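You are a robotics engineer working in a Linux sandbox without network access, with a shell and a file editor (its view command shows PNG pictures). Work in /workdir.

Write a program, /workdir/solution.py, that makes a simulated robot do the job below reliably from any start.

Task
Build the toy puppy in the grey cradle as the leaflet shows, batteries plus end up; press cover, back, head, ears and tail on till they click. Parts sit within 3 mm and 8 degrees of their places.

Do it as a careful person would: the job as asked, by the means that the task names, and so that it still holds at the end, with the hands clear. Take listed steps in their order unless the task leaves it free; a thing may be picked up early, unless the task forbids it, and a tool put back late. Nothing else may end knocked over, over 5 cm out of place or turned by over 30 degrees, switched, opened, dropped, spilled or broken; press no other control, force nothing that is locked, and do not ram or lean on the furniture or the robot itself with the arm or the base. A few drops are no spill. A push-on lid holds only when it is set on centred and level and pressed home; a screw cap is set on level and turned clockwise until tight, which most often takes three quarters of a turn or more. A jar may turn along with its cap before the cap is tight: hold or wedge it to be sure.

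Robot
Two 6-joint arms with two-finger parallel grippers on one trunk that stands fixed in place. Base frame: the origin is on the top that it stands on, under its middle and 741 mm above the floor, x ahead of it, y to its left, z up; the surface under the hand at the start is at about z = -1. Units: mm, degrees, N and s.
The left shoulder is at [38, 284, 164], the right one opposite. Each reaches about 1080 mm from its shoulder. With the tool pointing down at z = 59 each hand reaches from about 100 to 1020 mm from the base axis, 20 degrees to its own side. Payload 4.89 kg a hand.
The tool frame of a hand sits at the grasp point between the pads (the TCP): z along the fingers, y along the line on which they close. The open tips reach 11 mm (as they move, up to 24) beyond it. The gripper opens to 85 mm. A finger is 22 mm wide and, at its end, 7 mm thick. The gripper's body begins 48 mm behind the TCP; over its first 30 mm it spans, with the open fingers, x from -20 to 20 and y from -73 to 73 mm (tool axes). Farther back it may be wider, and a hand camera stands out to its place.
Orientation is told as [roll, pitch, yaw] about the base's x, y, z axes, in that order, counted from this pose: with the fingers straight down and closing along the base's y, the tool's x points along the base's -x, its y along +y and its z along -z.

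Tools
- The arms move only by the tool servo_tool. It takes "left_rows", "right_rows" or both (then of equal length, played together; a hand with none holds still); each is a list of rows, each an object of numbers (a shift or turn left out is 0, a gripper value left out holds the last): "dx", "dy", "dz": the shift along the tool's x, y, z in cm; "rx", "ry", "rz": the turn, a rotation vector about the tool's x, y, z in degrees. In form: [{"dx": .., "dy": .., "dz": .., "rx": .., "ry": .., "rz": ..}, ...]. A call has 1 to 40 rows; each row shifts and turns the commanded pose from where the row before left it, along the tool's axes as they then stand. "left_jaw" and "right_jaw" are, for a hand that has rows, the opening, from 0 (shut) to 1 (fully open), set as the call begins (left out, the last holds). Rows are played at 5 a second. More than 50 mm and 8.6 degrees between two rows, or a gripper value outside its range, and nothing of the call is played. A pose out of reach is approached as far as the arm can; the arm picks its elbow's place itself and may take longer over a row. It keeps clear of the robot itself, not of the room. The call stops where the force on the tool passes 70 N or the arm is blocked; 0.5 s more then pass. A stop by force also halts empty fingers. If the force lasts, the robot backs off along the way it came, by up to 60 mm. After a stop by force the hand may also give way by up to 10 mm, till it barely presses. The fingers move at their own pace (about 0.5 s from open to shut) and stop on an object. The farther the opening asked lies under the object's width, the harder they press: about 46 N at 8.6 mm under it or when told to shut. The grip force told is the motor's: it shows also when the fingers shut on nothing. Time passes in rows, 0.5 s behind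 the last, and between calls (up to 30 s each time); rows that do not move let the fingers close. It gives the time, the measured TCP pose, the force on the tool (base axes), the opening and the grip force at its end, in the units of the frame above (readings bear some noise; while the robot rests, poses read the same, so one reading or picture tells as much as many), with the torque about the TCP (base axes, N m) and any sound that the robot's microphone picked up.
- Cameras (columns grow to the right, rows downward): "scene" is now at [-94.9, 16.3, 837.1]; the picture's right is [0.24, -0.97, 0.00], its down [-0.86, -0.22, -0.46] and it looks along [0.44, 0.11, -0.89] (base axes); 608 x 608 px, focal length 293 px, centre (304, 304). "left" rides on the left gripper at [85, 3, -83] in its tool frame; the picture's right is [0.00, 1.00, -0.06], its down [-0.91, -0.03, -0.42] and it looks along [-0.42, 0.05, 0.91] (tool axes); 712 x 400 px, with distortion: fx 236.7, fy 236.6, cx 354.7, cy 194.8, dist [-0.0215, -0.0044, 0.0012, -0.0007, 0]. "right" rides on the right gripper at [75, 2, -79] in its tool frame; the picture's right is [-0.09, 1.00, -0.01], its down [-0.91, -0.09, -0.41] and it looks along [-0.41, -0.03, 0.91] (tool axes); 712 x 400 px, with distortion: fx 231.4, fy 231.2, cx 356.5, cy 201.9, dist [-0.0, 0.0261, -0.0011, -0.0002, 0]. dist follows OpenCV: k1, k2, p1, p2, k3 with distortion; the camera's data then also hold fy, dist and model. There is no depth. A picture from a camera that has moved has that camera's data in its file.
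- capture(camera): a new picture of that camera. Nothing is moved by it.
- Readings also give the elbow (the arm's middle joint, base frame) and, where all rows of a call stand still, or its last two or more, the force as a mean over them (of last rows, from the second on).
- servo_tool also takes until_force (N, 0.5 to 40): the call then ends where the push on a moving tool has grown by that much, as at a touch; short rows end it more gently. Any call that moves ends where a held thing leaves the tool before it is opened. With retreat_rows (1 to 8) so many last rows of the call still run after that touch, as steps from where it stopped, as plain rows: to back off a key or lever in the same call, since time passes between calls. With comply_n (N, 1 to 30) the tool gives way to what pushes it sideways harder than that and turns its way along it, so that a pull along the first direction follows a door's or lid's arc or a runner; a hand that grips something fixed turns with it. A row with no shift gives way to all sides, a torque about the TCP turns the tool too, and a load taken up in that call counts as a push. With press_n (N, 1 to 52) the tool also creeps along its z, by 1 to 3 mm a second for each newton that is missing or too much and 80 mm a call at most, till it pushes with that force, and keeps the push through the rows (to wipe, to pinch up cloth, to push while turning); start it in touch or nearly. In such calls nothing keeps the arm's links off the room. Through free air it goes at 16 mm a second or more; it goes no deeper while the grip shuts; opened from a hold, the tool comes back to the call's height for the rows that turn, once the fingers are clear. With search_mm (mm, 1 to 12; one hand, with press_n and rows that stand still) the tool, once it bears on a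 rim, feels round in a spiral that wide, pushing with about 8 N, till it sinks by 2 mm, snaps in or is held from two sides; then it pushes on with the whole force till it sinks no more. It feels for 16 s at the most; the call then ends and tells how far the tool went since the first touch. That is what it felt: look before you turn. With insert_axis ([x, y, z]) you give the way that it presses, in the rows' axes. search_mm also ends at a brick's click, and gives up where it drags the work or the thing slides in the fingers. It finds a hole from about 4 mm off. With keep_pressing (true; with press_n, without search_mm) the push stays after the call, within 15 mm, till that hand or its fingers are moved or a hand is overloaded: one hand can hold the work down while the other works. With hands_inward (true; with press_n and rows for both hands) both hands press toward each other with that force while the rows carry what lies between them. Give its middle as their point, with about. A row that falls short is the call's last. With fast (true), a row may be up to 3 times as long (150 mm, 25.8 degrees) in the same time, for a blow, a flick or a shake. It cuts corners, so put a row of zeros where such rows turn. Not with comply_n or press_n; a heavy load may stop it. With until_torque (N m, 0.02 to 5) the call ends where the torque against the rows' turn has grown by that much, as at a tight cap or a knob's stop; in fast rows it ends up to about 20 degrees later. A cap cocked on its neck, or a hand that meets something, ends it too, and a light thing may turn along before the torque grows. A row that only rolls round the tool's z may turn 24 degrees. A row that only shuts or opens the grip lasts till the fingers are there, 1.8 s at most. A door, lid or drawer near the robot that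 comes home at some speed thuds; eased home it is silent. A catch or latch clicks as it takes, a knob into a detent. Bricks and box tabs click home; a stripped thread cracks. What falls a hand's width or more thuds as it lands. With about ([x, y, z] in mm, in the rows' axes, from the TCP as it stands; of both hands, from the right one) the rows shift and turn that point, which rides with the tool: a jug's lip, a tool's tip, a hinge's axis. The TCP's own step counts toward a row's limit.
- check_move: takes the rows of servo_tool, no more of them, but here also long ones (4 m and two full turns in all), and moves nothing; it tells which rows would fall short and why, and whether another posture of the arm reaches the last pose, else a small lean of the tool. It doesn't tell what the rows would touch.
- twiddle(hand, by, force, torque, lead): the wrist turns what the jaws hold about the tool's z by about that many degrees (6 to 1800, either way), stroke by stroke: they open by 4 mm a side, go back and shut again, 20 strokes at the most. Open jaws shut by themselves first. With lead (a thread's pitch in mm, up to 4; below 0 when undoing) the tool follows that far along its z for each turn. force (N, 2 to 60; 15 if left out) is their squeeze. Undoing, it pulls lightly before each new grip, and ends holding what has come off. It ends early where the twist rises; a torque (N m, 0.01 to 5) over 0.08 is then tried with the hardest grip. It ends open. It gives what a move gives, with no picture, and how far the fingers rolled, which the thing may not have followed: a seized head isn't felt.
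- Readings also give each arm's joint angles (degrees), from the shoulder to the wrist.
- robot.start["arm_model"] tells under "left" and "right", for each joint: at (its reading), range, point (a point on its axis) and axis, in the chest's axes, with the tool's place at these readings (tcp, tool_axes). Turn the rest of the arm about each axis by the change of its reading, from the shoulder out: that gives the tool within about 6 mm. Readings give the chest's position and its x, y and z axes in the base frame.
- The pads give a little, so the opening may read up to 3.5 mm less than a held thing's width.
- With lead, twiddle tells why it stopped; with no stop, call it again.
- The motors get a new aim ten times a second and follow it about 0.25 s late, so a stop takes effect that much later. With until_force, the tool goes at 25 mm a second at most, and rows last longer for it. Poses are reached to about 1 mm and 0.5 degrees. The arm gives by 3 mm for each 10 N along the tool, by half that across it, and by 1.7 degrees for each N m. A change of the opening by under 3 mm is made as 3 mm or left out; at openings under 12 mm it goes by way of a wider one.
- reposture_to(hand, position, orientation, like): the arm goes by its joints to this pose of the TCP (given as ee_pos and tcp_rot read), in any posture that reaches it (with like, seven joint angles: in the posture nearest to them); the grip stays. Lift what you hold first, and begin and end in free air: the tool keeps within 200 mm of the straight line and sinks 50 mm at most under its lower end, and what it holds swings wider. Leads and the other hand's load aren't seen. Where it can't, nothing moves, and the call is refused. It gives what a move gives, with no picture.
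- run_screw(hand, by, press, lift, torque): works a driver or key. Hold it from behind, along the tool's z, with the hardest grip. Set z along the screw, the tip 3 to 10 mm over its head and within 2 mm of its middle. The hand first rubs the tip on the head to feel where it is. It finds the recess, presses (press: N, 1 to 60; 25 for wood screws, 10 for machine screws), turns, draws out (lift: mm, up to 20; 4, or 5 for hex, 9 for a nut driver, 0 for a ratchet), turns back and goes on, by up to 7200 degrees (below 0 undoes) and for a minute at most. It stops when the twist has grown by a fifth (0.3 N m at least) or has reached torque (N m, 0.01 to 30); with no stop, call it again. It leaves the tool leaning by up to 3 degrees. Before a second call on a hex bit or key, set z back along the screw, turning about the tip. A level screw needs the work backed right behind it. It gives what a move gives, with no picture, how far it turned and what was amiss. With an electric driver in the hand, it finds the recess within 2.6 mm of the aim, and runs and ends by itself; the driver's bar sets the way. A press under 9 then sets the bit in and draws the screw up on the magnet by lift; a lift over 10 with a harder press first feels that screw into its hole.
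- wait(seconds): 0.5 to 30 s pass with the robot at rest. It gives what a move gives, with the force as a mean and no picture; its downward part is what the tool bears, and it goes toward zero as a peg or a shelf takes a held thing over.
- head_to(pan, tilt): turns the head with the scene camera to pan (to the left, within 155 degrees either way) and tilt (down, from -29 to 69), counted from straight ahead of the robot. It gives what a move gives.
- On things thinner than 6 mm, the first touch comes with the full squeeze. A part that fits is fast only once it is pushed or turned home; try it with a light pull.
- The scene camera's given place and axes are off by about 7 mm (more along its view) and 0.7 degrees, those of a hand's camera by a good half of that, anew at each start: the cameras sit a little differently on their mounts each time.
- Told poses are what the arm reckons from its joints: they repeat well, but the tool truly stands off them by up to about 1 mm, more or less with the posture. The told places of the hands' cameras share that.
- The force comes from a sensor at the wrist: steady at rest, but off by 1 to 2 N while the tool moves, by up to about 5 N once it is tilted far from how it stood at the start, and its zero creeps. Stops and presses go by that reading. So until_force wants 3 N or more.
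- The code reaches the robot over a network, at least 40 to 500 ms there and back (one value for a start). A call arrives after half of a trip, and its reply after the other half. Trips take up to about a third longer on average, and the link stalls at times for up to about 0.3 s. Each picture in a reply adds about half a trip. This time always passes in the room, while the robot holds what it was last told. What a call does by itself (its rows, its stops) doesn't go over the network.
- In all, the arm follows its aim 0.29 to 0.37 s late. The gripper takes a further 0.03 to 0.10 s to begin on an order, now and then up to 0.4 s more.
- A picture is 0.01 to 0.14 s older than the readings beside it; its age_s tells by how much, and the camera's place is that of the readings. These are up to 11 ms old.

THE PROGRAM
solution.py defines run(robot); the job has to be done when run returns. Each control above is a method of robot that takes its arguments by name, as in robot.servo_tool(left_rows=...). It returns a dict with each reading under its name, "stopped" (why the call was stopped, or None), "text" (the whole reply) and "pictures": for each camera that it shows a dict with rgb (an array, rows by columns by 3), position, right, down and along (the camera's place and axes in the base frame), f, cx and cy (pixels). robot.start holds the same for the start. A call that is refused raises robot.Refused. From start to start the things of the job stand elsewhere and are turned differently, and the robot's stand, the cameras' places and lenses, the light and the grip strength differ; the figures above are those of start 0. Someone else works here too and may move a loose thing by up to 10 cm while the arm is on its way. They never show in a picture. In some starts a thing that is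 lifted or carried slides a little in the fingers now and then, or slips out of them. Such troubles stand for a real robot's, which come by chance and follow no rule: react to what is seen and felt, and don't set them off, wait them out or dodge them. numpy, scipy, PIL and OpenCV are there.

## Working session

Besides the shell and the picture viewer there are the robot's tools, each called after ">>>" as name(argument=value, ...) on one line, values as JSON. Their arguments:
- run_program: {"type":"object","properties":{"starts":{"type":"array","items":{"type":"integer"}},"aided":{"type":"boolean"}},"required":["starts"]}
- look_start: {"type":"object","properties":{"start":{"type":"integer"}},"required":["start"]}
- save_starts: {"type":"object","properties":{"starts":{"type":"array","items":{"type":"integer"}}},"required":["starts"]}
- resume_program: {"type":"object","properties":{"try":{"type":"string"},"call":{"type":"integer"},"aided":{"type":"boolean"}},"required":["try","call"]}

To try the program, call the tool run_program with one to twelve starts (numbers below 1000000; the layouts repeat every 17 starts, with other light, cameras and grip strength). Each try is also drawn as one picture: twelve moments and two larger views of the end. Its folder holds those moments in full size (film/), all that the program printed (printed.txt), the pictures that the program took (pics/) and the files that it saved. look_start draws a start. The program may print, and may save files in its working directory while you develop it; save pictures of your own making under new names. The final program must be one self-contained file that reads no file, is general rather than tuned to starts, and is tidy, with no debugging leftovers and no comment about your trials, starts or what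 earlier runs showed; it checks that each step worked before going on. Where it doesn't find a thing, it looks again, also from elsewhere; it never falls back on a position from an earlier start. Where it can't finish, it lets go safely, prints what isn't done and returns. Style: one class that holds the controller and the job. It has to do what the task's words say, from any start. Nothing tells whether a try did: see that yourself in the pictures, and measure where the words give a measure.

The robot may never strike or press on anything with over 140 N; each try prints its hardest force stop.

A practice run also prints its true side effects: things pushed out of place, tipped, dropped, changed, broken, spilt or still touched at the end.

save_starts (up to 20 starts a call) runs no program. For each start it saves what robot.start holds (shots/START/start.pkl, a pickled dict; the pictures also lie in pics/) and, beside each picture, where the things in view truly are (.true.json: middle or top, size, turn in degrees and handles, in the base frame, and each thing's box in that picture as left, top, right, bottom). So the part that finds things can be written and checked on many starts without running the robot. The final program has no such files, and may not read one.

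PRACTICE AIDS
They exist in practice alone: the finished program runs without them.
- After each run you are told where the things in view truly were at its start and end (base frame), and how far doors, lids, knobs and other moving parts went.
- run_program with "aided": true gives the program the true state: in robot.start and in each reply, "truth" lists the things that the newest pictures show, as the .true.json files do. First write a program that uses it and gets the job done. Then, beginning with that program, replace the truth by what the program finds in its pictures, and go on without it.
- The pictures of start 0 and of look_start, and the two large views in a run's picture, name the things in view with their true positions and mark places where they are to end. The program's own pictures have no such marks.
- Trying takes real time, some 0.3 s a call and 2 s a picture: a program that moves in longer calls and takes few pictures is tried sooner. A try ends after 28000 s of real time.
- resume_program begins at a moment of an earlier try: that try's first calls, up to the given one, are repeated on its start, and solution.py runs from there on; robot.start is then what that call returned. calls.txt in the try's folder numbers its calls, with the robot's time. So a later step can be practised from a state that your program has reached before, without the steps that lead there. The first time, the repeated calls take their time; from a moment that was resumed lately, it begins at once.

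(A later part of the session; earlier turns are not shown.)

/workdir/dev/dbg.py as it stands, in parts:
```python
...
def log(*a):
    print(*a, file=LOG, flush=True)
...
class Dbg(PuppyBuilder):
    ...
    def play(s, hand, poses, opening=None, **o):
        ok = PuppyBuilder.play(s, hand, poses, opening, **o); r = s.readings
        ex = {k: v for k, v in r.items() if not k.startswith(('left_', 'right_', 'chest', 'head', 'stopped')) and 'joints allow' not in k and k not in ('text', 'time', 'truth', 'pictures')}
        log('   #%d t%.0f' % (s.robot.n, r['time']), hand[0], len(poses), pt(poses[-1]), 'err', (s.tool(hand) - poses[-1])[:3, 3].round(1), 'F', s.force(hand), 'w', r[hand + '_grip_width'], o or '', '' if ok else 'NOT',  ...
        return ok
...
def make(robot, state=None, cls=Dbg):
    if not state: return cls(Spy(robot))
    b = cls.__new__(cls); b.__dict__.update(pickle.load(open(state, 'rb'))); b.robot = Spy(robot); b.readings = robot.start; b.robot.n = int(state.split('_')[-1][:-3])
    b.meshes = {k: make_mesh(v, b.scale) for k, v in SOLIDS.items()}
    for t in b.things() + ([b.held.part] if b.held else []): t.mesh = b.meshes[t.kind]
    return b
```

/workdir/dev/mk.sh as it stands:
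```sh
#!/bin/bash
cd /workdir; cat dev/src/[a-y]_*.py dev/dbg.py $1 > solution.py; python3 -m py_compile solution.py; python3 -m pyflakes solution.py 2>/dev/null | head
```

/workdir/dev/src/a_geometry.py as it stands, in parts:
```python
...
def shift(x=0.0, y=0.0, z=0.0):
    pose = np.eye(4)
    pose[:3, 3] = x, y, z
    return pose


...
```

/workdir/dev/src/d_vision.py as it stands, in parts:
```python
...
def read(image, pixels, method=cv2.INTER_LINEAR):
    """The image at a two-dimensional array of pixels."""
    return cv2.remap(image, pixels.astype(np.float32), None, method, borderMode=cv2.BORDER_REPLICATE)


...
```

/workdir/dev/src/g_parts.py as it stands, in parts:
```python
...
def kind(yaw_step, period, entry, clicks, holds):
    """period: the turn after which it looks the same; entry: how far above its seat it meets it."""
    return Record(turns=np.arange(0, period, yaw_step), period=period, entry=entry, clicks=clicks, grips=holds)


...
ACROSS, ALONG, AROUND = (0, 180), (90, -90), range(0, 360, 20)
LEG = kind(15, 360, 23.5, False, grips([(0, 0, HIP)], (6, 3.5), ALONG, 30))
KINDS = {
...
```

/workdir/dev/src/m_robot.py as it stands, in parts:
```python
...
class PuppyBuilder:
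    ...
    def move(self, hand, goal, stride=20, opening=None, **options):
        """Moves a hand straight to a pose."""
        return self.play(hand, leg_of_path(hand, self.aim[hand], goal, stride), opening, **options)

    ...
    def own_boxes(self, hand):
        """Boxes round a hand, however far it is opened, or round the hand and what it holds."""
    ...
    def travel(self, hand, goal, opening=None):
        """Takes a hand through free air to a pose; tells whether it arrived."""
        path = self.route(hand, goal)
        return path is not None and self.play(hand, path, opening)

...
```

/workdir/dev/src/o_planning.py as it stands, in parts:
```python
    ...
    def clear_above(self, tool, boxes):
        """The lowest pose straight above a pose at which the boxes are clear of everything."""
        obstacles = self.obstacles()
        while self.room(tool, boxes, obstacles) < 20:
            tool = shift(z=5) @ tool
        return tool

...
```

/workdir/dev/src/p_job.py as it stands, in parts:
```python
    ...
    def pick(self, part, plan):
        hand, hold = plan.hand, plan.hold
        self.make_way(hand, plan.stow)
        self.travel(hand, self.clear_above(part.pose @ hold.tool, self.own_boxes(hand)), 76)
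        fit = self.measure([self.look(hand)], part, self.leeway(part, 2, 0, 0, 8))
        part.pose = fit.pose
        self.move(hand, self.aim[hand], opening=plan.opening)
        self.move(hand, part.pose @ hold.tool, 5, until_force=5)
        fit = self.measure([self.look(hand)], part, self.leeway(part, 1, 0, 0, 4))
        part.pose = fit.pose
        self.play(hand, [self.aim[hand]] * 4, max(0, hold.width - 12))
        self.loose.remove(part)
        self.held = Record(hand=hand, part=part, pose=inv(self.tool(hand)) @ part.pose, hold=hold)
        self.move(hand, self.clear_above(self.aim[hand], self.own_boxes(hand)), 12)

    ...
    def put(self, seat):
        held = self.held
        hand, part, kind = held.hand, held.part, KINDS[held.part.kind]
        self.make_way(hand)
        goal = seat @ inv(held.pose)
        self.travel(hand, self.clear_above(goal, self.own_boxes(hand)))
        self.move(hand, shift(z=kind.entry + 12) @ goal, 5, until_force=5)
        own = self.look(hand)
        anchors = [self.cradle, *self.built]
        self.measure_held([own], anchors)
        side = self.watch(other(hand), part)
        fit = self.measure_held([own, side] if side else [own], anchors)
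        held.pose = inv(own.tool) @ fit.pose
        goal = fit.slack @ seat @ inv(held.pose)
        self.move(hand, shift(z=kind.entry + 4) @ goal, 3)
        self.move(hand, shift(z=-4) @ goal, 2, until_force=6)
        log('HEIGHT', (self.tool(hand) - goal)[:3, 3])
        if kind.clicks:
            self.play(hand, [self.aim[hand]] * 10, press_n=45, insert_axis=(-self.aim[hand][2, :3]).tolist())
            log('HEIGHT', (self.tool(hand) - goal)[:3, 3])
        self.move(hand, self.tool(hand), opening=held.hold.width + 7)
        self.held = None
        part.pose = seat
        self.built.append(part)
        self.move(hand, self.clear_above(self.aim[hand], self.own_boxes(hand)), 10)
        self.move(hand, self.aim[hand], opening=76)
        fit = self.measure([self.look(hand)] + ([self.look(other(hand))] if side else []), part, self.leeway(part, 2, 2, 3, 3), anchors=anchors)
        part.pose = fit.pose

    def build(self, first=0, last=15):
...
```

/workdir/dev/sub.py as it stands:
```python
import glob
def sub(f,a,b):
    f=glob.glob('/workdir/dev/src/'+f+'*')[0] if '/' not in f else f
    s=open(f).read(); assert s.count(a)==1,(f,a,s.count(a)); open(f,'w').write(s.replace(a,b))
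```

```bash
cd /workdir; sed -n '/^STATE pick belly/,/^STATE pick battery/p' runs/013_start11/log.txt | cut -c1-230 | sed 's/  */ /g'; sed -n '/^STATE pick battery/,$p' runs/013_start11/log.txt | grep -E "^[A-Z]|fit|until|press" | sed 's/  */ /g' | cut -c1-250
```

```text
STATE pick belly 42
PLAN belly [232.6 257.6 -0.9] [ 0. 0. -84.4] left cost 0.7 [-1.4 0. 39.3] lean [ 0. 12.] yaw 0.0 False 66.72904643788692
 #43 t124 r 20 [ 400. -560. 360.] lean [0. 0.] yaw 0.0 err [0.2 0.2 0.2] F [-0.1 0.65 0.49] w 76.5 
 #44 t128 l 17 [232.5 259. 83.4] lean [11.9 1.2] yaw -84.4 err [-0.2 -1. 0.9] F [-0.68 -1.23 0.29] w 76.5 
 look s018 left #45
 fit belly ['s018'] x [ 0.09 0.7 0. 0. 0. -0.09] doubt [0.04 0.05 0. 0. 0. 0.05] e 0.53 c 0.89 slack [0. 0. 0.] [0. 0. 0.]
 #46 t129 l 1 [232.3 258. 84.3] lean [11.9 1.4] yaw -84.3 err [0.1 0. 0. ] F [-0.29 -0.52 0.31] w 67.2 
 #47 t132 l 10 [232.6 259.7 38.4] lean [11.9 1.1] yaw -84.5 err [ 0.3 -0.5 -0.1] F [-0.4 -0.6 0.5] w 67.2 {'until_force': 5} 
 look s019 left #48
 fit belly ['s019'] x [ 0.21 -0.14 0. 0. 0. 0.03] doubt [0.03 0.04 0. 0. 0. 0.04] e 0.44 c 0.76 slack [0. 0. 0.] [0. 0. 0.]
 #49 t134 l 4 [232.9 259.2 38.3] lean [11.9 1.4] yaw -84.3 err [ 0. -0.1 0.2] F [-0.54 -0.67 1.4 ] w 54.8 
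 #50 t137 l 9 [232.9 259.1 143.5] lean [11.9 1.3] yaw -84.3 err [-0.5 0.3 0.2] F [-0.3 -0.9 -0.9] w 54.8 
STATE put belly 50
 #51 t143 l 28 [311.6 -7.8 144.2] lean [-11.9 -1.5] yaw 96.7 err [-0.5 -0.6 -0. ] F [ 0.3 -0.1 -0.3] w 54.8 
 #52 t145 l 8 [311.6 -7.8 105.2] lean [-11.9 -1.5] yaw 96.7 err [ 0.2 0.2 -0.2] F [-0.2 0.4 -0.2] w 54.8 {'until_force': 5} 
 look s020 left #53
 fit belly ['s020'] x [ 0.24 -0.16 -0.35 0.25 -0.4 0. ] doubt [0.04 0.03 0.11 0.16 0.1 0.05] e 0.46 c 0.76 slack [-0.1 -0.2 -0. ] [-0. 0. 0.]
 #54 t153 r 31 [444.2 28.1 219.2] lean [-11.6 43.5] yaw -165.0 err [1.4 0.5 1.2] F [0.74 2.29 1.14] w 76.5 
 look s021 right #55
 fit belly ['s020', 's021'] x [ 0.22 -0.16 -0.3 0.37 -0.36 0.03] doubt [0.04 0.03 0.11 0.15 0.1 0.05] e 0.45 c 0.77 slack [-0.1 -0.2 0.2] [0. 0. 0.]
 #56 t154 l 3 [311.5 -7.7 97. ] lean [-12.3 -1.1] yaw 96.7 err [ 0.5 -0.1 0.2] F [-0.2 0.1 -0.1] w 54.8 
 #57 t156 l 12 [311.5 -7.7 75. ] lean [-12.3 -1.1] yaw 96.7 err [ 0.7 0. 12.5] F [ 0.2 0.3 -0.5] w 54.8 {'until_force': 6} NOT stopped in row 7 (left hand): the force on the tool changed by as much as was asked; the c 
HEIGHT [0.72 0.02 8.46]
 #58 t158 l 1 [312.2 -7.7 87.5] lean [-12.2 -1.1] yaw 96.5 err [-0.2 0.1 0.6] F [0. 0.3 0.1] w 61.6 
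 #59 t160 l 4 [312. -7.6 123.1] lean [-12.2 -0.6] yaw 96.5 err [-0.2 0.2 0.4] F [ 0. -0.1 -0.1] w 61.6 
 #60 t161 l 1 [311.8 -7.4 123.5] lean [-12.2 -0.6] yaw 96.5 err [ 0. -0. 0.] F [ 0.05 -0.17 -0.17] w 76.8 
 look s022 left #61
 look s023 right #62
 fit belly ['s022', 's023'] x [ 0.05 -0.19 0.13 0.03 -0.35 -0.21] doubt [0.11 0.11 0.2 0.13 0.21 0.07] e 0.48 c 0.84 slack [ 0.1 -0.2 0.3] [-0. -0. -0.]
TRUTH [('belly shell', [311.0, -7.0, 59.0], -84.0, 0, [40.0, 79.0])]
STATE pick gearbox 62
PLAN gearbox [307.1 186.6 -1.2] [ 0. 0. 104.6] left cost -0.3 [ 4. 2.1 63.5] lean [0. 0.] yaw 0.0 False 49.64980953227049
 #63 t168 r 31 [ 400. -560. 360.] lean [0. 0.] yaw 0.0 err [-0.3 -0.5 0.5] F [-0.05 0.47 0.36] w 76.5 
 #64 t171 l 10 [304.1 190. 117.2] lean [0. 0.] yaw 104.6 err [ 0.1 -0.1 0.2] F [-0.43 0.18 0.11] w 76.8 
 look s024 left #65
 fit gearbox ['s024'] x [ 0.27 0.28 0. 0. 0. -0.19] doubt [0.08 0.07 0. 0. 0. 0.17] e 0.39 c 0.85 slack [0. 0. 0.] [0. 0. 0.]
 #66 t172 l 1 [304.2 189.9 117.4] lean [0.1 0. ] yaw 104.4 err [ 0. 0. -0.1] F [-0.3 -0.49 0.03] w 49.6 
 #67 t175 l 12 [304.4 190.3 62.2] lean [0. 0.] yaw 104.4 err [ 0.3 -0.8 0.5] F [-0.3 -0.4 0.4] w 49.6 {'until_force': 5} 
 look s025 left #68
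 fit gearbox ['s025'] x [0.2 0.06 0. 0. 0. 0.06] doubt [0.06 0.05 0. 0. 0. 0.13] e 0.34 c 0.84 slack [0. 0. 0.] [0. 0. 0.]
 #69 t177 l 4 [304.7 189.5 62.7] lean [0.2 0. ] yaw 104.4 err [0. 0. 0.2] F [-0.11 -0.33 0.71] w 37.6 
 #70 t179 l 6 [304.7 189.5 127.9] lean [ 0.1 -0.5] yaw 104.4 err [-0.2 0.4 -0.3] F [ 0.4 -0.6 -0.9] w 37.6 
STATE put gearbox 70
 #71 t182 l 9 [306.9 13.9 166.9] lean [ 0.1 -0.8] yaw 96.2 err [0.7 0.3 0. ] F [-0.09 -0.82 -0.39] w 37.6 
 #72 t183 l 2 [306.9 13.9 157.4] lean [ 0.1 -0.8] yaw 96.2 err [-0.3 0.5 0. ] F [-0.2 -0.4 -0.1] w 37.6 {'until_force': 5} 
 look s026 left #73
 fit gearbox ['s026'] x [ 0.15 -0.47 -0.77 0.24 0.16 0.05] doubt [0.1 0.09 0.12 0.29 0.13 0.14] e 0.42 c 0.84 slack [ 0.2 -0.2 -0.1] [ 0. 0. -0.]
 #74 t190 r 31 [439.5 46.6 255.8] lean [-11.6 43.5] yaw -165.0 err [0.8 0.6 1.2] F [0.51 2.05 1.02] w 76.5 
 look s027 right #75
 fit gearbox ['s026', 's027'] x [ 0.04 -0.47 -0.68 0.21 0.03 0.05] doubt [0.09 0.09 0.11 0.28 0.12 0.13] e 0.40 c 0.87 slack [ 0.2 -0.2 -0. ] [ 0. 0. -0.]
 #76 t192 l 3 [306.7 13.6 148.7] lean [ 0.1 -0.6] yaw 96.2 err [ 0.2 -0.4 0.1] F [-0.3 -0.1 -0.1] w 37.6 
 #77 t198 l 24 [306.7 13.6 102.2] lean [ 0.1 -0.6] yaw 96.2 err [ 1.3 -0.6 6.3] F [-0.5 -0.4 1.1] w 37.6 {'until_force': 6} NOT stopped in row 24 (left hand): the force on the tool changed by as much as was asked; the 
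HEIGHT [ 1.35 -0.64 2.32]
 #78 t199 l 1 [308. 13. 108.5] lean [ 0.2 -0.6] yaw 96.4 err [ 0.9 -0.2 -0.2] F [-0.5 0. 0.7] w 44.4 
 #79 t201 l 6 [308.9 12.8 163.3] lean [ 0.2 -0.6] yaw 96.4 err [-0.2 -0.4 0.6] F [-0.8 -0.1 -0.1] w 44.4 
 #80 t202 l 1 [308.7 12.4 163.9] lean [ 0.2 -0.6] yaw 96.4 err [0.1 0.1 0. ] F [-0.62 -0.23 0.13] w 76.5 
 look s028 left #81
 look s029 right #82
 fit gearbox ['s028', 's029'] x [ 1.45 -0.86 1.54 0.15 0.55 0.24] doubt [0.19 0.15 0.21 0.22 0.36 0.17] e 0.41 c 0.85 slack [-0.1 -0.1 -0.1] [ 0. -0.1 0.1]
TRUTH [('tested gearbox', [308.0, 10.0, 82.0], -173.0, 0, [45.0, 119.0])]
STATE pick battery 82
STATE pick battery 82
PLAN battery [ 403.2 -236.3 -1.5] [0. 0. 0.] right cost -1.2 [ 0. 0. 58.6] lean [0. 0.] yaw 0.0 False 31.399180334793005
 fit battery ['s030'] x [ 0.16 -0.06 0. 0. 0. 0. ] doubt [0.22 0.18 0. 0. 0. 0. ] e 0.48 c 0.76 slack [0. 0. 0.] [0. 0. 0.]
 #87 t219 r 8 [ 403.3 -236.4 57.1] lean [0. 0.] yaw 0.0 err [0.3 0.5 0.4] F [-0.3 0.4 0.6] w 32.0 {'until_force': 5} 
 fit battery ['s031'] x [ 0. -0.36 0. 0. 0. 0. ] doubt [0.18 0.14 0. 0. 0. 0. ] e 0.41 c 0.74 slack [0. 0. 0.] [0. 0. 0.]
STATE put battery 90
 #92 t226 r 2 [309.8 -66.2 148.5] lean [-0.1 -0.4] yaw 16.2 err [-0. 0.1 0.1] F [0.4 0.4 0.3] w 13.2 {'until_force': 5} 
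 fit battery ['s032'] x [-0.05 0.05 -0.16 -0.11 0.8 0. ] doubt [0.62 0.26 0.73 0.51 0.74 0. ] e 0.39 c 0.59 slack [-0.6 -0.2 0.8] [-0. -0. 0.1]
 fit battery ['s032', 's033'] x [-0.18 0.06 -0.06 -0.16 1.14 0. ] doubt [0.41 0.26 0.48 0.5 0.74 0. ] e 0.38 c 0.65 slack [-0.6 -0.2 0.8] [-0. -0. 0.1]
 #97 t238 r 22 [308.7 -66.6 98.5] lean [ 0.1 -1.6] yaw 16.2 err [ 0.1 -0.7 3.9] F [-0.1 0.4 1. ] w 13.2 {'until_force': 6} NOT stopped in row 22 (right hand): the force on the tool changed by as much as was asked; the 
HEIGHT [ 0.12 -0.74 -0.07]
 fit battery ['s034', 's035'] x [ 0.16 -0.74 0.95 -0.45 -0.48 0. ] doubt [0.68 0.61 0.4 1.85 1.95 0. ] e 0.41 c 0.73 slack [-0.7 0.1 0.6] [-0. -0. -0.1]
TRUTH [('green battery', [310.0, -67.0, 67.0], -120.0, 0, [44.0, 91.0])]
STATE pick battery 102
PLAN battery [ 430.7 -182. -1.6] [0. 0. 0.] right cost -0.3 [-4. 0. 58.6] lean [0. 0.] yaw 0.0 False 31.399180334793005
 fit battery ['s036'] x [0.09 0.23 0. 0. 0. 0. ] doubt [0.23 0.19 0. 0. 0. 0. ] e 0.47 c 0.72 slack [0. 0. 0.] [0. 0. 0.]
 #107 t256 r 7 [ 426.8 -181.8 57.1] lean [0. 0.] yaw 0.0 err [-0.8 -0.3 0.1] F [-0.2 0.8 0. ] w 31.2 {'until_force': 5} 
 fit battery ['s037'] x [ 0.06 -0.19 0. 0. 0. 0. ] doubt [0.18 0.14 0. 0. 0. 0. ] e 0.44 c 0.70 slack [0. 0. 0.] [0. 0. 0.]
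STATE put battery 110
 #112 t267 r 5 [329.5 -65.6 148.5] lean [ 0.3 -0.4] yaw 176.4 err [ 0.6 0. -0. ] F [0.3 0.7 0.1] w 13.2 {'until_force': 5} 
 fit battery ['s038'] x [-0.06 -0.39 -0.2 0.23 0.3 0. ] doubt [0.63 0.31 0.69 0.58 0.73 0. ] e 0.45 c 0.69 slack [-0.5 0.2 0.5] [-0.1 -0.1 -0.1]
 fit battery ['s038', 's039'] x [-0.51 -0.33 0.28 0.35 0.52 0. ] doubt [0.36 0.28 0.41 0.56 0.63 0. ] e 0.47 c 0.69 slack [-0.5 0.2 0.6] [-0.1 -0.1 -0.1]
 #117 t279 r 22 [329.7 -65.7 98.7] lean [-0.1 0.1] yaw 176.2 err [-0.4 0.4 3.6] F [0.5 0.4 0.3] w 13.2 {'until_force': 6} NOT stopped in row 22 (right hand): the force on the tool changed by as much as was asked; the 
HEIGHT [-0.36 0.43 -0.37]
 fit battery ['s040', 's041'] x [-0.28 -0.23 0.36 0.36 -0.97 0. ] doubt [0.76 0.59 0.47 1.76 1.96 0. ] e 0.55 c 0.57 slack [-0.3 0.3 0.4] [-0.1 -0.1 -0. ]
TRUTH [('green battery', [326.0, -65.0, 67.0], -101.0, 0, [44.0, 91.0]), ('green battery', [310.0, -67.0, 67.0], -120.0, 0, [44.0, 91.0])]
STATE pick cover 122
PLAN cover [ 398.8 -304.6 -1.5] [ 0. 0. 40.7] right cost 0.4 [ 4. 0. 30.] lean [0. 0.] yaw 0.0 False 55.74416995716339
 fit cover ['s042'] x [0.26 0.56 0. 0. 0. 0.03] doubt [0.22 0.23 0. 0. 0. 1.14] e 0.57 c 0.80 slack [0. 0. 0.] [0. 0. 0.]
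 #127 t300 r 15 [ 402.1 -301.5 28.5] lean [0. 0.] yaw 40.7 err [-0.1 -0.1 -0.3] F [-0.5 0.3 0.5] w 56.0 {'until_force': 5} 
 fit cover ['s043'] x [-0.13 -0.04 0. 0. 0. -0.08] doubt [0.13 0.13 0. 0. 0. 0.67] e 0.56 c 0.69 slack [0. 0. 0.] [0. 0. 0.]
STATE put cover 130
 #132 t310 r 3 [318.3 -70.2 133.5] lean [-0.2 -0.6] yaw -83.6 err [ 0.7 0.2 -0.4] F [-0.3 0.3 0.1] w 37.6 {'until_force': 5} 
 fit cover ['s044'] x [ 0.52 -0.2 -0.59 -0.22 -0.14 0.13] doubt [0.38 0.17 0.47 0.8 0.67 0.91] e 0.63 c 0.75 slack [-0.6 0.1 0.3] [-0.2 -0.1 -0.1]
 fit cover ['s044', 's045'] x [ 0.57 -0.21 -0.67 -0.07 -0.26 0.2 ] doubt [0.28 0.16 0.34 0.71 0.62 0.83] e 0.65 c 0.77 slack [-0.6 0.1 0.3] [-0.2 -0.1 -0.1]
 #137 t321 r 13 [318. -70.7 101.1] lean [-0.1 -0.6] yaw -83.5 err [-0.1 -0.1 5.1] F [-0.2 0.3 1.3] w 37.6 {'until_force': 6} NOT stopped in row 12 (right hand): the force on the tool changed by as much as was asked; the 
HEIGHT [-0.07 -0.08 1.11]
 #138 t323 r 10 [318. -70.8 106.2] lean [-0.1 -0.6] yaw -83.5 err [ 0.7 0.6 -2.7] F [-7.69 -4.56 36.78] w 37.6 {'press_n': 45, 'insert_axis': [0.0032146149610369603, -0.01027706410958074, 0.9999420224212698]} {'heard': 'snap'}
HEIGHT [ 0.73 0.52 -1.59]
 fit cover ['s046', 's047'] x [ 0.39 -0.19 0.14 0.08 0.26 0.31] doubt [0.18 0.28 0.36 0.67 0.94 0.85] e 0.72 c 0.79 slack [-0.1 0.5 0.4] [-0.1 0.1 0.1]
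TRUTH [('battery cover', [319.0, -66.0, 85.0], -83.0, 0, [76.0, 95.0])]
STATE pick left leg 143
PLAN left leg [ 330.1 -271.1 -1.4] [ 0. 0. 18.1] right cost 0.6 [ 0. 7. 75.9] lean [0. 0.] yaw 90.0 False 46.30812746787255
 fit left leg ['s048'] x [-0.1 0.38 0. 0. 0. -0.35] doubt [0.17 0.14 0. 0. 0. 1.13] e 0.48 c 0.92 slack [0. 0. 0.] [0. 0. 0.]
 #148 t345 r 10 [ 327.9 -264.1 74.5] lean [0. 0.] yaw 107.7 err [-0.3 -0.8 -0.1] F [0. 1. 0.4] w 46.8 {'until_force': 5} 
 fit left leg ['s049'] x [0.11 0.17 0. 0. 0. 0.29] doubt [0.11 0.1 0. 0. 0. 0.83] e 0.47 c 0.92 slack [0. 0. 0.] [0. 0. 0.]
STATE put left leg 151
 #153 t356 r 19 [266.7 36.8 113.3] lean [-0.4 -0.3] yaw -174.1 err [-0.7 -0.1 30.6] F [-0.5 1.1 1.7] w 28.1 {'until_force': 5} NOT stopped in row 15 (right hand): the force on the tool changed by as much as was asked; the 
 fit left leg ['s050'] x [-0.21 0.43 0.11 0.29 -0.29 0.38] doubt [0.44 0.16 0.54 0.34 0.46 0.98] e 0.43 c 0.76 slack [-0.3 0.4 0.3] [-0.1 0. 0.1]
 fit left leg ['s050', 's051'] x [ 0.29 0.4 -0.44 0.2 -0.56 0.83] doubt [0.23 0.16 0.3 0.34 0.32 0.82] e 0.42 c 0.80 slack [-0.3 0.3 0.3] [-0.1 -0. 0.1]
 #158 t366 r 28 [265.9 37.5 73.6] lean [-0.6 -0.8] yaw -173.1 err [-0.1 3.2 55.2] F [-1. 0.8 5. ] w 27.6 {'until_force': 6} NOT stopped in row 3 (right hand): the force on the tool changed by as much as was asked; the 
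HEIGHT [-0.13 3.25 51.19]
 fit left leg ['s052', 's053'] x [-0.4 -0.22 -0.77 0.39 -0.05 0.49] doubt [0.45 0.91 1.03 2.27 0.79 2.08] e 0.17 c 0.16 slack [-0.3 0.1 0.4] [0.2 0. 0.1]
TRUTH [('left leg', [237.0, 13.0, 5.0], -169.0, 88, [-7.0, 18.0])]
STATE pick left leg 163
PLAN left leg [ 337.9 -220. -1.4] [ 0. 0. -72.3] right cost 0.9 [ 0. 7. 75.9] lean [0. 0.] yaw 90.0 False 46.30812746787255
 fit left leg ['s054'] x [0.25 0.06 0. 0. 0. 0.19] doubt [0.14 0.17 0. 0. 0. 1.19] e 0.48 c 0.95 slack [0. 0. 0.] [0. 0. 0.]
 #168 t386 r 10 [ 344.8 -217.8 74.5] lean [0. 0.] yaw 17.9 err [0.1 0.2 0.7] F [0. 1. 0.9] w 46.0 {'until_force': 5} 
 fit left leg ['s055'] x [ 0.15 -0.01 0. 0. 0. -0.01] doubt [0.1 0.11 0. 0. 0. 0.8 ] e 0.50 c 0.95 slack [0. 0. 0.] [0. 0. 0.]
STATE put left leg 171
 #173 t399 r 18 [276.5 -60.5 114.2] lean [-0.3 -0.3] yaw -173.6 err [ 0.2 0.3 30.5] F [-0.1 0.5 1.8] w 28.4 {'until_force': 5} NOT stopped in row 14 (right hand): the force on the tool changed by as much as was asked; the 
 fit left leg ['s056'] x [-0.23 0.04 0.26 0.35 0.23 0.16] doubt [0.41 0.15 0.52 0.3 0.41 0.94] e 0.47 c 0.89 slack [-0. 0.1 -0.4] [ 0. -0. 0.]
 fit left leg ['s056', 's057'] x [ 0.19 0.01 -0.26 0.32 -0.09 0.29] doubt [0.22 0.14 0.3 0.29 0.3 0.79] e 0.43 c 0.88 slack [-0. 0.1 -0.5] [ 0. -0. 0.]
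 #178 t409 r 16 [276.2 -60.3 74. ] lean [-0.6 -0.4] yaw -173.3 err [-0.1 -0.1 38.3] F [0.1 2.5 3. ] w 28.8 {'until_force': 6} NOT stopped in row 4 (right hand): the force on the tool changed by as much as was asked; the 
HEIGHT [-0.1 -0.09 34.33]
 fit left leg ['s058', 's059'] x [ 0.47 0.54 -0.14 -0.4 0.48 0.47] doubt [0.66 1.06 0.75 2.6 1.32 1.97] e 0.18 c 0.09 slack [-0.6 0.1 -0.7] [-0. 0. -0.]
TRUTH [('left leg', [237.0, 13.0, 5.0], -169.0, 88, [-7.0, 18.0]), ('left leg', [224.0, -78.0, 4.0], 48.0, 94, [-10.0, 17.0])]
STATE pick right leg 183
PLAN right leg [ 262.2 -222.9 -1.4] [ 0. 0. 111.2] right cost 0.8 [ 0. -7. 75.9] lean [0. 0.] yaw -90.0 False 46.30812746787255
 fit right leg ['s060'] x [ 0.33 0.42 0. 0. 0. -0.78] doubt [0.16 0.15 0. 0. 0. 1.2 ] e 0.50 c 0.93 slack [0. 0. 0.] [0. 0. 0.]
 #188 t429 r 9 [ 269. -220. 74.6] lean [0. 0.] yaw 20.4 err [-0.4 0. -0.5] F [0.2 0.7 0.4] w 46.4 {'until_force': 5} 
 fit right leg ['s061'] x [ 0.09 -0.03 0. 0. 0. 0.43] doubt [0.11 0.1 0. 0. 0. 0.82] e 0.45 c 0.92 slack [0. 0. 0.] [0. 0. 0.]
```

```bash
cd /workdir && grep -E "HEIGHT|TRUTH|fit (belly|gear).*', '" runs/013_start7/log.txt | sed 's/  */ /g' | cut -c1-200; python3 - <<'E'
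exec(open('/workdir/dev/sub.py').read())
sub('p_','self.loose.remove(part)','self.loose = [thing for thing in self.loose if thing is not part]')
sub('p_','''        goal = seat @ inv(held.pose)
        self.travel(hand, self.clear_above(goal, self.own_boxes(hand)))
        self.move(hand, shift(z=kind.entry + 12) @ goal, 5, until_force=5)''','''        side = {'left leg': 1, 'right leg': -1}.get(part.kind, 0)
        wait = seat @ shift(0, 13 * side, self.scale * kind.entry + (4 if side else 12)) @ inv(held.pose)
        self.travel(hand, self.clear_above(wait, self.own_boxes(hand)))
        self.move(hand, wait, 5, until_force=5)''')
sub('p_','''        self.move(hand, shift(z=kind.entry + 4) @ goal, 3)''','''        self.move(hand, shift(z=self.scale * kind.entry + 4) @ goal, 2, until_force=5)''')
sub('p_','''        if kind.clicks:
            self.play(hand, [self.aim[hand]] * 10, press_n=45,''','''        for force in (10, 20, 45) if kind.clicks else (10, 20):
            self.play(hand, [self.aim[hand]] * 10, press_n=force,''')
sub('g_','kind(15, 360, 23.5,','kind(15, 360, 14,')
sub('/workdir/dev/dbg.py',"(r['stopped'] or '')[:90]","(r['stopped'] or '').replace('the force on the tool changed by as much as was asked','FORCE')[:200]")
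sub('/workdir/dev/dbg.py',"o or '', ","{k: v for k, v in o.items() if k != 'insert_axis'} or '', ")
E
cat > dev/x3.py <<'E'
def run(robot):
    b=make(robot,'/workdir/runs/013_start11/state_143.pk'); b.build(5)
E
dev/mk.sh dev/x3.py
```

```text
 fit belly ['s020', 's021'] x [ 0.36 0.73 0.58 0.24 -0.31 -0.02] doubt [0.04 0.05 0.09 0.16 0.07 0.06] e 0.42 c 0.87 slack [-0.2 0.2 0. ] [0. 0. 0.]
HEIGHT [0.37 0.32 0.35]
 fit belly ['s022', 's023'] x [0.46 0.3 0. 0.21 0.16 0.17] doubt [0.13 0.11 0.2 0.11 0.2 0.09] e 0.43 c 0.84 slack [-0.5 0.3 0.2] [-0. 0. 0.]
TRUTH [('belly shell', [292.0, 127.0, 67.0], -92.0, 0, [45.0, 89.0])]
 fit gearbox ['s026', 's027'] x [-0.29 -0.6 0.24 0.62 -0.64 0.09] doubt [0.13 0.1 0.15 0.28 0.15 0.16] e 0.34 c 0.90 slack [-0.4 0.3 0.3] [-0.1 0. 0. ]
HEIGHT [ 0.77 -0.9 2.13]
 fit gearbox ['s028', 's029'] x [ 1.2 -1.4 1.92 0.05 -0.18 0.32] doubt [0.24 0.17 0.2 0.21 0.39 0.18] e 0.38 c 0.91 slack [-0.8 0.3 0.2] [-0. -0.1 -0. ]
TRUTH [('tested gearbox', [291.0, 145.0, 93.0], 178.0, 0, [51.0, 135.0])]
```

>>> resume_program(try="013_start11", call=143, aided=true)

```text
start 11: the program ran to its end; ended at 831 s after 225 calls; force stops 0; side effects: none; picture: runs/014_start11/film.png
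truly, at the start (base frame, mm): belly shell middle [233.0, 258.0, 18.0], turned 96.0 degrees; tested gearbox middle [305.0, 186.0, 36.0], turned -166.0 degrees; green battery middle [431.0, -182.0, 23.0], turned 83.0 degrees; green battery middle [403.0, -237.0, 23.0], turned -136.0 degrees; left leg middle [334.0, -271.0, 35.0], turned -162.0 degrees; left leg middle [338.0, -223.0, 35.0], turned 107.0 degrees; right leg middle [261.0, -220.0, 35.0], turned -69.0 degrees; right leg middle [249.0, -305.0, 35.0], turned -96.0 degrees; red collar middle [412.0, -384.0, 4.0], turned -176.0 degrees; battery cover middle [399.0, -304.0, 8.0], turned 41.0 degrees; back shell middle [388.0, 237.0, 39.0], turned 75.0 degrees; puppy head middle [315.0, 299.0, 23.0], turned -123.0 degrees; brown ear middle [231.0, -375.0, 13.0], turned -44.0 degrees; brown ear middle [321.0, -338.0, 13.0], turned -37.0 degrees; puppy tail middle [364.0, -369.0, 21.0], turned -100.0 degrees; puppy leaflet middle [616.0, 85.0, 134.0], turned -83.0 degrees
truly, at the end (base frame, mm): belly shell middle [311.0, -6.0, 59.0], turned -84.0 degrees; left leg middle [274.0, 42.0, 39.0], turned -84.0 degrees; left leg middle [284.0, -55.0, 39.0], turned -84.0 degrees; right leg middle [339.0, 50.0, 39.0], turned -83.0 degrees; right leg middle [349.0, -48.0, 39.0], turned -84.0 degrees; red collar middle [360.0, -310.0, 4.0], turned -179.0 degrees; back shell middle [311.0, -6.0, 108.0], turned -84.0 degrees; puppy head middle [305.0, 56.0, 160.0], turned -85.0 degrees; brown ear middle [320.0, 43.0, 191.0], turned 97.0 degrees; brown ear middle [296.0, 41.0, 192.0], turned -84.0 degrees; puppy tail middle [317.0, -66.0, 149.0], turned -84.0 degrees; body tray middle [317.0, 248.0, 2.0], turned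 -89.0 degrees; puppy leaflet middle [616.0, 85.0, 134.0], turned -83.0 degrees; limb tray middle [331.0, -291.0, 2.0], turned -92.0 degrees
```

```bash
cd /workdir; cat > dev/lg.sh <<'E'
#!/bin/bash
# brief log
grep -E "^[A-Z]|fit|NOT|press|heard" $1/log.txt | grep -v ^STATE | sed -E 's/  */ /g; s/doubt \[[^]]*\] //; s/(#[0-9]+) t[0-9]+ . [0-9]+ \[[^]]*\] lean \[[^]]*\] yaw [-0-9.]+/\1/; s/slack \[0. 0. 0.\] \[0. 0. 0.\]//; s/stopped in row [0-9]+ \([a-z ]*\): FORCE.*/FORCE/; s/(slack \[[^]]*\]).*/\1/; s/\[ /[/g' | cut -c1-${2:-200}
E
chmod +x dev/lg.sh; dev/lg.sh runs/014_start11 | grep -v -E "^ fit.*\['s[0-9]+'\] x \[\S+ \S+ 0\. 0\. 0\. .* e 0.[3-9]|^HEIGHT.*xx" | awk '/^TRUTH/{print substr($0,1,170);next}{print}' | sed -n '1,22p;45,200p'; head -3 runs/014_start11/calls.txt; grep -m1 FORCE runs/014_start11/log.txt
```

```text
PLAN left leg [330.1 -271.1 -1.4] [0. 0. 18.1] right cost 0.6 [0. 7. 75.9] lean [0. 0.] yaw 90.0 False 46.30812746787255
 fit left leg ['s050'] x [-0.35 0.26 0.02 -0.11 -0.22 -0.67] e 0.47 c 0.84 slack [-0.5 0. 0.6]
 fit left leg ['s050', 's051'] x [0.15 0.11 -0.55 -0.62 -0.32 0.59] e 0.42 c 0.86 slack [-0.5 0. 0.6]
 #158 err [0.4 0.8 4.2] F [-0.3 1. 1. ] w 28.1 {'until_force': 6} NOT FORCE
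HEIGHT [0.42 0.81 0.15]
 #159 err [0.7 1.1 -0.1] F [-1.67 0.22 9.34] w 28.1 {'press_n': 10} 
HEIGHT [0.72 1.21 0.05]
 #160 err [0.1 0.1 -0.3] F [-3.92 0.21 19.08] w 28.1 {'press_n': 20} 
HEIGHT [0.82 1.31 -0.25]
 #162 err [-0.2 -1.4 -7.9] F [-0.5 0.6 -0.2] w 35.6 NOT 
 fit left leg ['s052', 's053'] x [0.15 -0.54 0.03 -1.22 0.27 1.1 ] e 0.47 c 0.89 slack [-0.3 0.6 0.1]
TRUTH [('left leg', [274.0, 42.0, 39.0], -83.0, 0, [2.0, 75.0])]
PLAN left leg [337.9 -220. -1.4] [0. 0. -72.3] right cost 0.9 [0. 7. 75.9] lean [0. 0.] yaw 90.0 False 46.30812746787255
 fit left leg ['s056'] x [-0.07 0.18 0.19 0.02 -0.24 0.6 ] e 0.44 c 0.82 slack [-0.6 0.8 0.6]
 fit left leg ['s056', 's057'] x [0.23 0.15 -0.19 -0.1 -0.51 0.85] e 0.42 c 0.87 slack [-0.7 0.8 0.6]
 #180 err [0.7 -0.1 3.8] F [-0.1 1. 0.7] w 28.1 {'until_force': 6} NOT FORCE
HEIGHT [0.7 -0.06 -0.16]
 #181 err [1.1 0.3 -0.1] F [-0.99 -1.14 9.66] w 28.1 {'press_n': 10} 
HEIGHT [1.1 0.24 -0.26]
 #182 err [0. 0.1 -0.1] F [-0.86 -1.9 18.68] w 28.1 {'press_n': 20} 
HEIGHT [1.1 0.34 -0.36]
 #184 err [-0.4 -0.3 -7.2] F [0.2 1.1 0.2] w 35.2 NOT 
HEIGHT [0.63 -0.22 -0.92]
 #228 err [-1. -0.7 -6.6] F [-0.5 1.4 0.2] w 35.6 NOT 
 fit right leg ['s070', 's071'] x [0.65 -0.06 -0. -0.13 -0.19 -0.18] e 0.42 c 0.84 slack [-0.4 0.5 0.8]
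TRUTH [('right leg', [339.0, 50.0, 39.0], -83.0, 0, [2.0, 75.0]), ('right leg', [350.0, -48.0, 39.0], -84.0, 0, [2.0, 75.0])]
PLAN back [388.3 236.9 -1.3] [-0. -0. -104.8] left cost -1.2 [0. 0. 41.9] lean [0. 0.] yaw 0.0 False 72.72904643788692
 fit back ['s074'] x [-0.12 -0.3 -0.44 0.25 -0.24 -0.09] e 0.61 c 0.82 slack [-0.1 0.1 0. ]
 fit back ['s074', 's075'] x [-0.11 -0.3 -0.39 0.23 -0.2 -0.08] e 0.59 c 0.85 slack [-0. 0.1 0.3]
 #246 err [-0. -0.6 4.9] F [0.3 -0.1 0.6] w 54.8 {'until_force': 6} NOT FORCE
HEIGHT [-0.04 -0.64 0.92]
 #247 err [0. -0.8 -0.2] F [-1.25 1.79 8.78] w 54.8 {'press_n': 10} 
HEIGHT [0.26 -0.64 0.72]
 #248 err [0.1 0. -0.1] F [-1.87 3.79 18.32] w 54.8 {'press_n': 20} 
HEIGHT [0.36 -0.64 0.62]
 #249 err [0.3 -0.4 -6. ] F [-5.14 6.76 38.31] w 54.8 {'press_n': 45} {'heard': 'snap'}
HEIGHT [0.66 -1.04 -5.38]
 #251 err [-0.8 0.7 -16.2] F [0.1 0. -0.3] w 61.6 NOT 
 fit back ['s076', 's077'] x [0.43 -0.17 0.15 0.04 0.44 -0.21] e 0.62 c 0.83 slack [-0.1 0.1 0.1]
TRUTH [('back shell', [311.0, -7.0, 108.0], -84.0, 0, [68.0, 148.0])]
PLAN tail [364.9 -366.3 -1.5] [0. 0. 80.] right cost -0.7 [0. 0. 29.6] lean [0. 0.] yaw 0.0 False 29.362318180295162
 #255 err [-1.5 1.2 -2.6] F [0.11 0.22 0.52] w 76.8 NOT 
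 fit tail ['s080'] x [-0.36 -0.86 -0.12 -0.12 -0.43 -0.65] e 0.58 c 0.73 slack [-0.3 0.2 0.1]
 fit tail ['s080', 's081'] x [-0.04 -0.88 -0.53 -0.13 -0.63 -0.74] e 0.60 c 0.75 slack [-0.3 0.2 0.1]
 #269 err [-0.1 0.4 5.2] F [-0.5 0.8 1.5] w 17.2 {'until_force': 6} NOT FORCE
HEIGHT [-0.13 0.4 1.19]
 #270 err [0.1 0.5 -0.3] F [-1.93 -0.59 9.39] w 17.2 {'press_n': 10} 
HEIGHT [0.07 0.7 0.89]
 #271 err [0.3 0.1 -0.2] F [-2.92 -2.42 19.07] w 17.2 {'press_n': 20} 
HEIGHT [0.37 0.8 0.69]
 #272 err [0.1 0.4 -6.1] F [-5.65 -3.91 38.76] w 17.6 {'press_n': 45} {'heard': 'snap'}
HEIGHT [0.47 1.2 -5.41]
 #274 err [-0.7 -1.3 -17.9] F [0. 0.8 -0.1] w 24.4 NOT 
 fit tail ['s082', 's083'] x [0.12 -0.12 0.25 0.31 0. -0.17] e 0.68 c 0.90 slack [-0.2 0.5 0.1]
TRUTH [('puppy tail', [318.0, -66.0, 149.0], -84.0, 0, [127.0, 171.0])]
PLAN collar [412.2 -383.8 -1.5] [0. 0. 0.] right cost 1.2 [-2. 3.5 24.9] lean [0. 0.] yaw 120.0 False 39.08254446358889
 fit collar ['s084'] x [-0.6 -0.34 0. 0. 0. 0. ] e 0.09 c 0.05 
 fit collar ['s085'] x [-0.93 -0.35 0. 0. 0. 0. ] e 0.08 c 0.05 
 #286 err [2.1 -0.8 1.9] F [-0.2 0.5 0.2] w 20.4 NOT 
 fit collar ['s086'] x [0.58 0.31 0.31 -0.01 -1.5 0. ] e 0.18 c 0.09 slack [-0.2 0.1 -0.5]
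 fit collar ['s086', 's087'] x [-0.04 0.47 -0.65 -0.02 -0.55 0. ] e 0.15 c 0.11 slack [-0.2 0.1 -0.5]
 #292 err [1. -0.4 4.5] F [-0.5 0.5 1.5] w 20.4 {'until_force': 6} NOT FORCE
HEIGHT [1.05 -0.41 0.54]
 #293 err [1.1 -0.2 -0.3] F [-0.57 -0.66 9.13] w 20.4 {'press_n': 10} 
HEIGHT [1.05 -0.11 0.24]
 #294 err [-0.1 0.6 -0.2] F [-0.32 -2.54 18.6 ] w 20.8 {'press_n': 20} 
HEIGHT [0.95 0.49 0.04]
 #296 err [-0.2 -0.7 -8.4] F [-0.1 0.6 -0.4] w 39.6 NOT 
 fit collar ['s088', 's089'] x [3.62 2.48 -0.93 -0.85 1.47 0. ] e 0.19 c 0.18 slack [-0.1 0.1 -0.1]
TRUTH []
PLAN head [309.3 289.5 -1.4] [0. 0. 57.1] left cost -1.4 [0. 0. 32.5] lean [0. 0.] yaw 0.0 False 68.95462944217059
 fit head ['s092'] x [0.45 0.5 -0.98 0.08 0.18 0.03] e 0.47 c 0.95 slack [0.1 0.3 -0.4]
 fit head ['s092', 's093'] x [0.4 0.5 -0.94 0.05 0.16 0.06] e 0.47 c 0.92 slack [0.1 0.3 -0.4]
 #314 err [0.1 -0.2 12.9] F [0.1 -0.2 0.2] w 50.4 {'until_force': 6} NOT FORCE
HEIGHT [0.14 -0.2 8.86]
 #315 err [0.3 -0.3 -1.2] F [-1.15 1.54 9.06] w 50.4 {'press_n': 10} 
HEIGHT [0.34 -0.2 7.66]
 #316 err [0.1 -0.1 -1.6] F [-1.33 2.79 17.87] w 50.4 {'press_n': 20} 
HEIGHT [0.44 -0.3 6.06]
 #317 err [0. -0.2 -7.7] F [-4.98 7.34 38.16] w 50.4 {'press_n': 45} {'heard': 'snap'}
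HEIGHT [0.44 -0.5 -1.64]
 #319 err [0. 0.6 -17.5] F [-0.6 0. -0.1] w 58.9 NOT 
 fit head ['s094', 's095'] x [0.21 0.08 -1.02 0.23 -0.01 -1.37] e 0.46 c 0.89 slack [0.2 0.1 -0.1]
TRUTH [('puppy head', [305.0, 55.0, 160.0], -85.0, 0, [135.0, 184.0])]
PLAN ear [321.2 -337.6 -1.6] [0. 0. -33.4] right cost -0.5 [0. 0. 29.7] lean [0. 0.] yaw 90.0 False 30.266855236078104
 fit ear ['s098'] x [0.18 -0. 0.25 -0.15 -0.55 0.44] e 0.59 c 0.89 slack [-0.1 0.1 -0.2]
 fit ear ['s098', 's099'] x [0.62 -0.02 -0.27 -0.21 -1. 0.19] e 0.48 c 0.85 slack [-0. 0.1 -0.2]
 #337 err [-0.1 0.1 5.4] F [-0.6 0.3 1.4] w 12.4 {'until_force': 6} NOT FORCE
HEIGHT [-0.13 0.11 1.39]
 #338 err [0.1 0.3 -0.3] F [-1.37 -0.86 9.26] w 12.4 {'press_n': 10} 
HEIGHT [-0.03 0.31 1.09]
 #339 err [0.6 0.6 -0.8] F [-2.87 -2.63 18.23] w 12.4 {'press_n': 20} {'heard': 'snap'}
HEIGHT [0.57 0.91 0.29]
 #340 err [0. 0.3 -0.4] F [-6.01 -5.43 42.01] w 12.4 {'press_n': 45} 
HEIGHT [0.57 1.21 -0.11]
 #342 err [-0.1 0. -19.7] F [-0.3 0.3 -0.6] w 19.2 NOT 
 fit ear ['s100', 's101'] x [0.42 0.03 -0.98 0.08 -0.49 -0.52] e 0.53 c 0.81 slack [-0.3 0.2 -0.1]
TRUTH [('tested gearbox', [309.0, 10.0, 82.0], -174.0, 0, [45.0, 119.0]), ('brown ear', [294.0, 41.0, 192.0], -85.0, 0, [178.0, 206.0])]
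PLAN ear [230.4 -375.1 -1.6] [0. 0. 135.6] right cost 5.4 [-0. -9.9 27.6] lean [38. -0.] yaw 90.0 False 19.266855236078104
 fit ear ['s104'] x [-0.25 -1.64 -0.16 -0.15 0.95 0.42] e 0.51 c 0.82 slack [-0. 0.2 -0.3]
 fit ear ['s104', 's105'] x [0.43 -1.68 -1.07 -0.15 0.85 0.31] e 0.60 c 0.86 slack [0. 0.2 -0.3]
 #360 err [0.2 0.1 5.3] F [-0.2 -0.9 -0.1] w 12.4 {'until_force': 6} NOT FORCE
HEIGHT [0.21 0.12 1.25]
 #361 err [0.4 0.5 -0.7] F [1.2 -2.04 9.66] w 12.4 {'press_n': 10} 
HEIGHT [0.41 0.52 0.55]
 #362 err [0. 0.4 -1.1] F [2.72 -3.45 18.39] w 12.4 {'press_n': 20} {'heard': 'snap'}
HEIGHT [0.41 0.92 -0.55]
 #363 err [0.5 -0.1 -1.9] F [4.85 -3.62 41.12] w 12.4 {'press_n': 45} 
HEIGHT [0.91 0.82 -2.45]
 #365 err [0.6 0.4 -20. ] F [-0.2 -0.9 -1. ] w 19.6 NOT 
 fit ear ['s106', 's107'] x [0.85 0.27 -0.75 0.27 1.16 0.28] e 0.65 c 0.92 slack [-0. 0.5 -0.6]
TRUTH [('tested gearbox', [308.0, 10.0, 82.0], -174.0, 0, [45.0, 119.0]), ('brown ear', [320.0, 43.0, 191.0], 97.0, 2, [177.0, 206.0]), ('brown ear', [296.0, 41.0, 192.0]
1 0.9 s servo_tool
2 3.1 s servo_tool
3 4.0 s servo_tool
   #158 t368 r 11 [265.4  36.7  73.8] lean [ 0.6 -0.5] yaw -172.6 err [0.4 0.8 4.2] F [-0.3  1.   1. ] w 28.1 {'until_force': 6} NOT stopped in row 11 (right hand): FORCE; the commanded pose now lies on the row's line, as far along as the tool got 
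```

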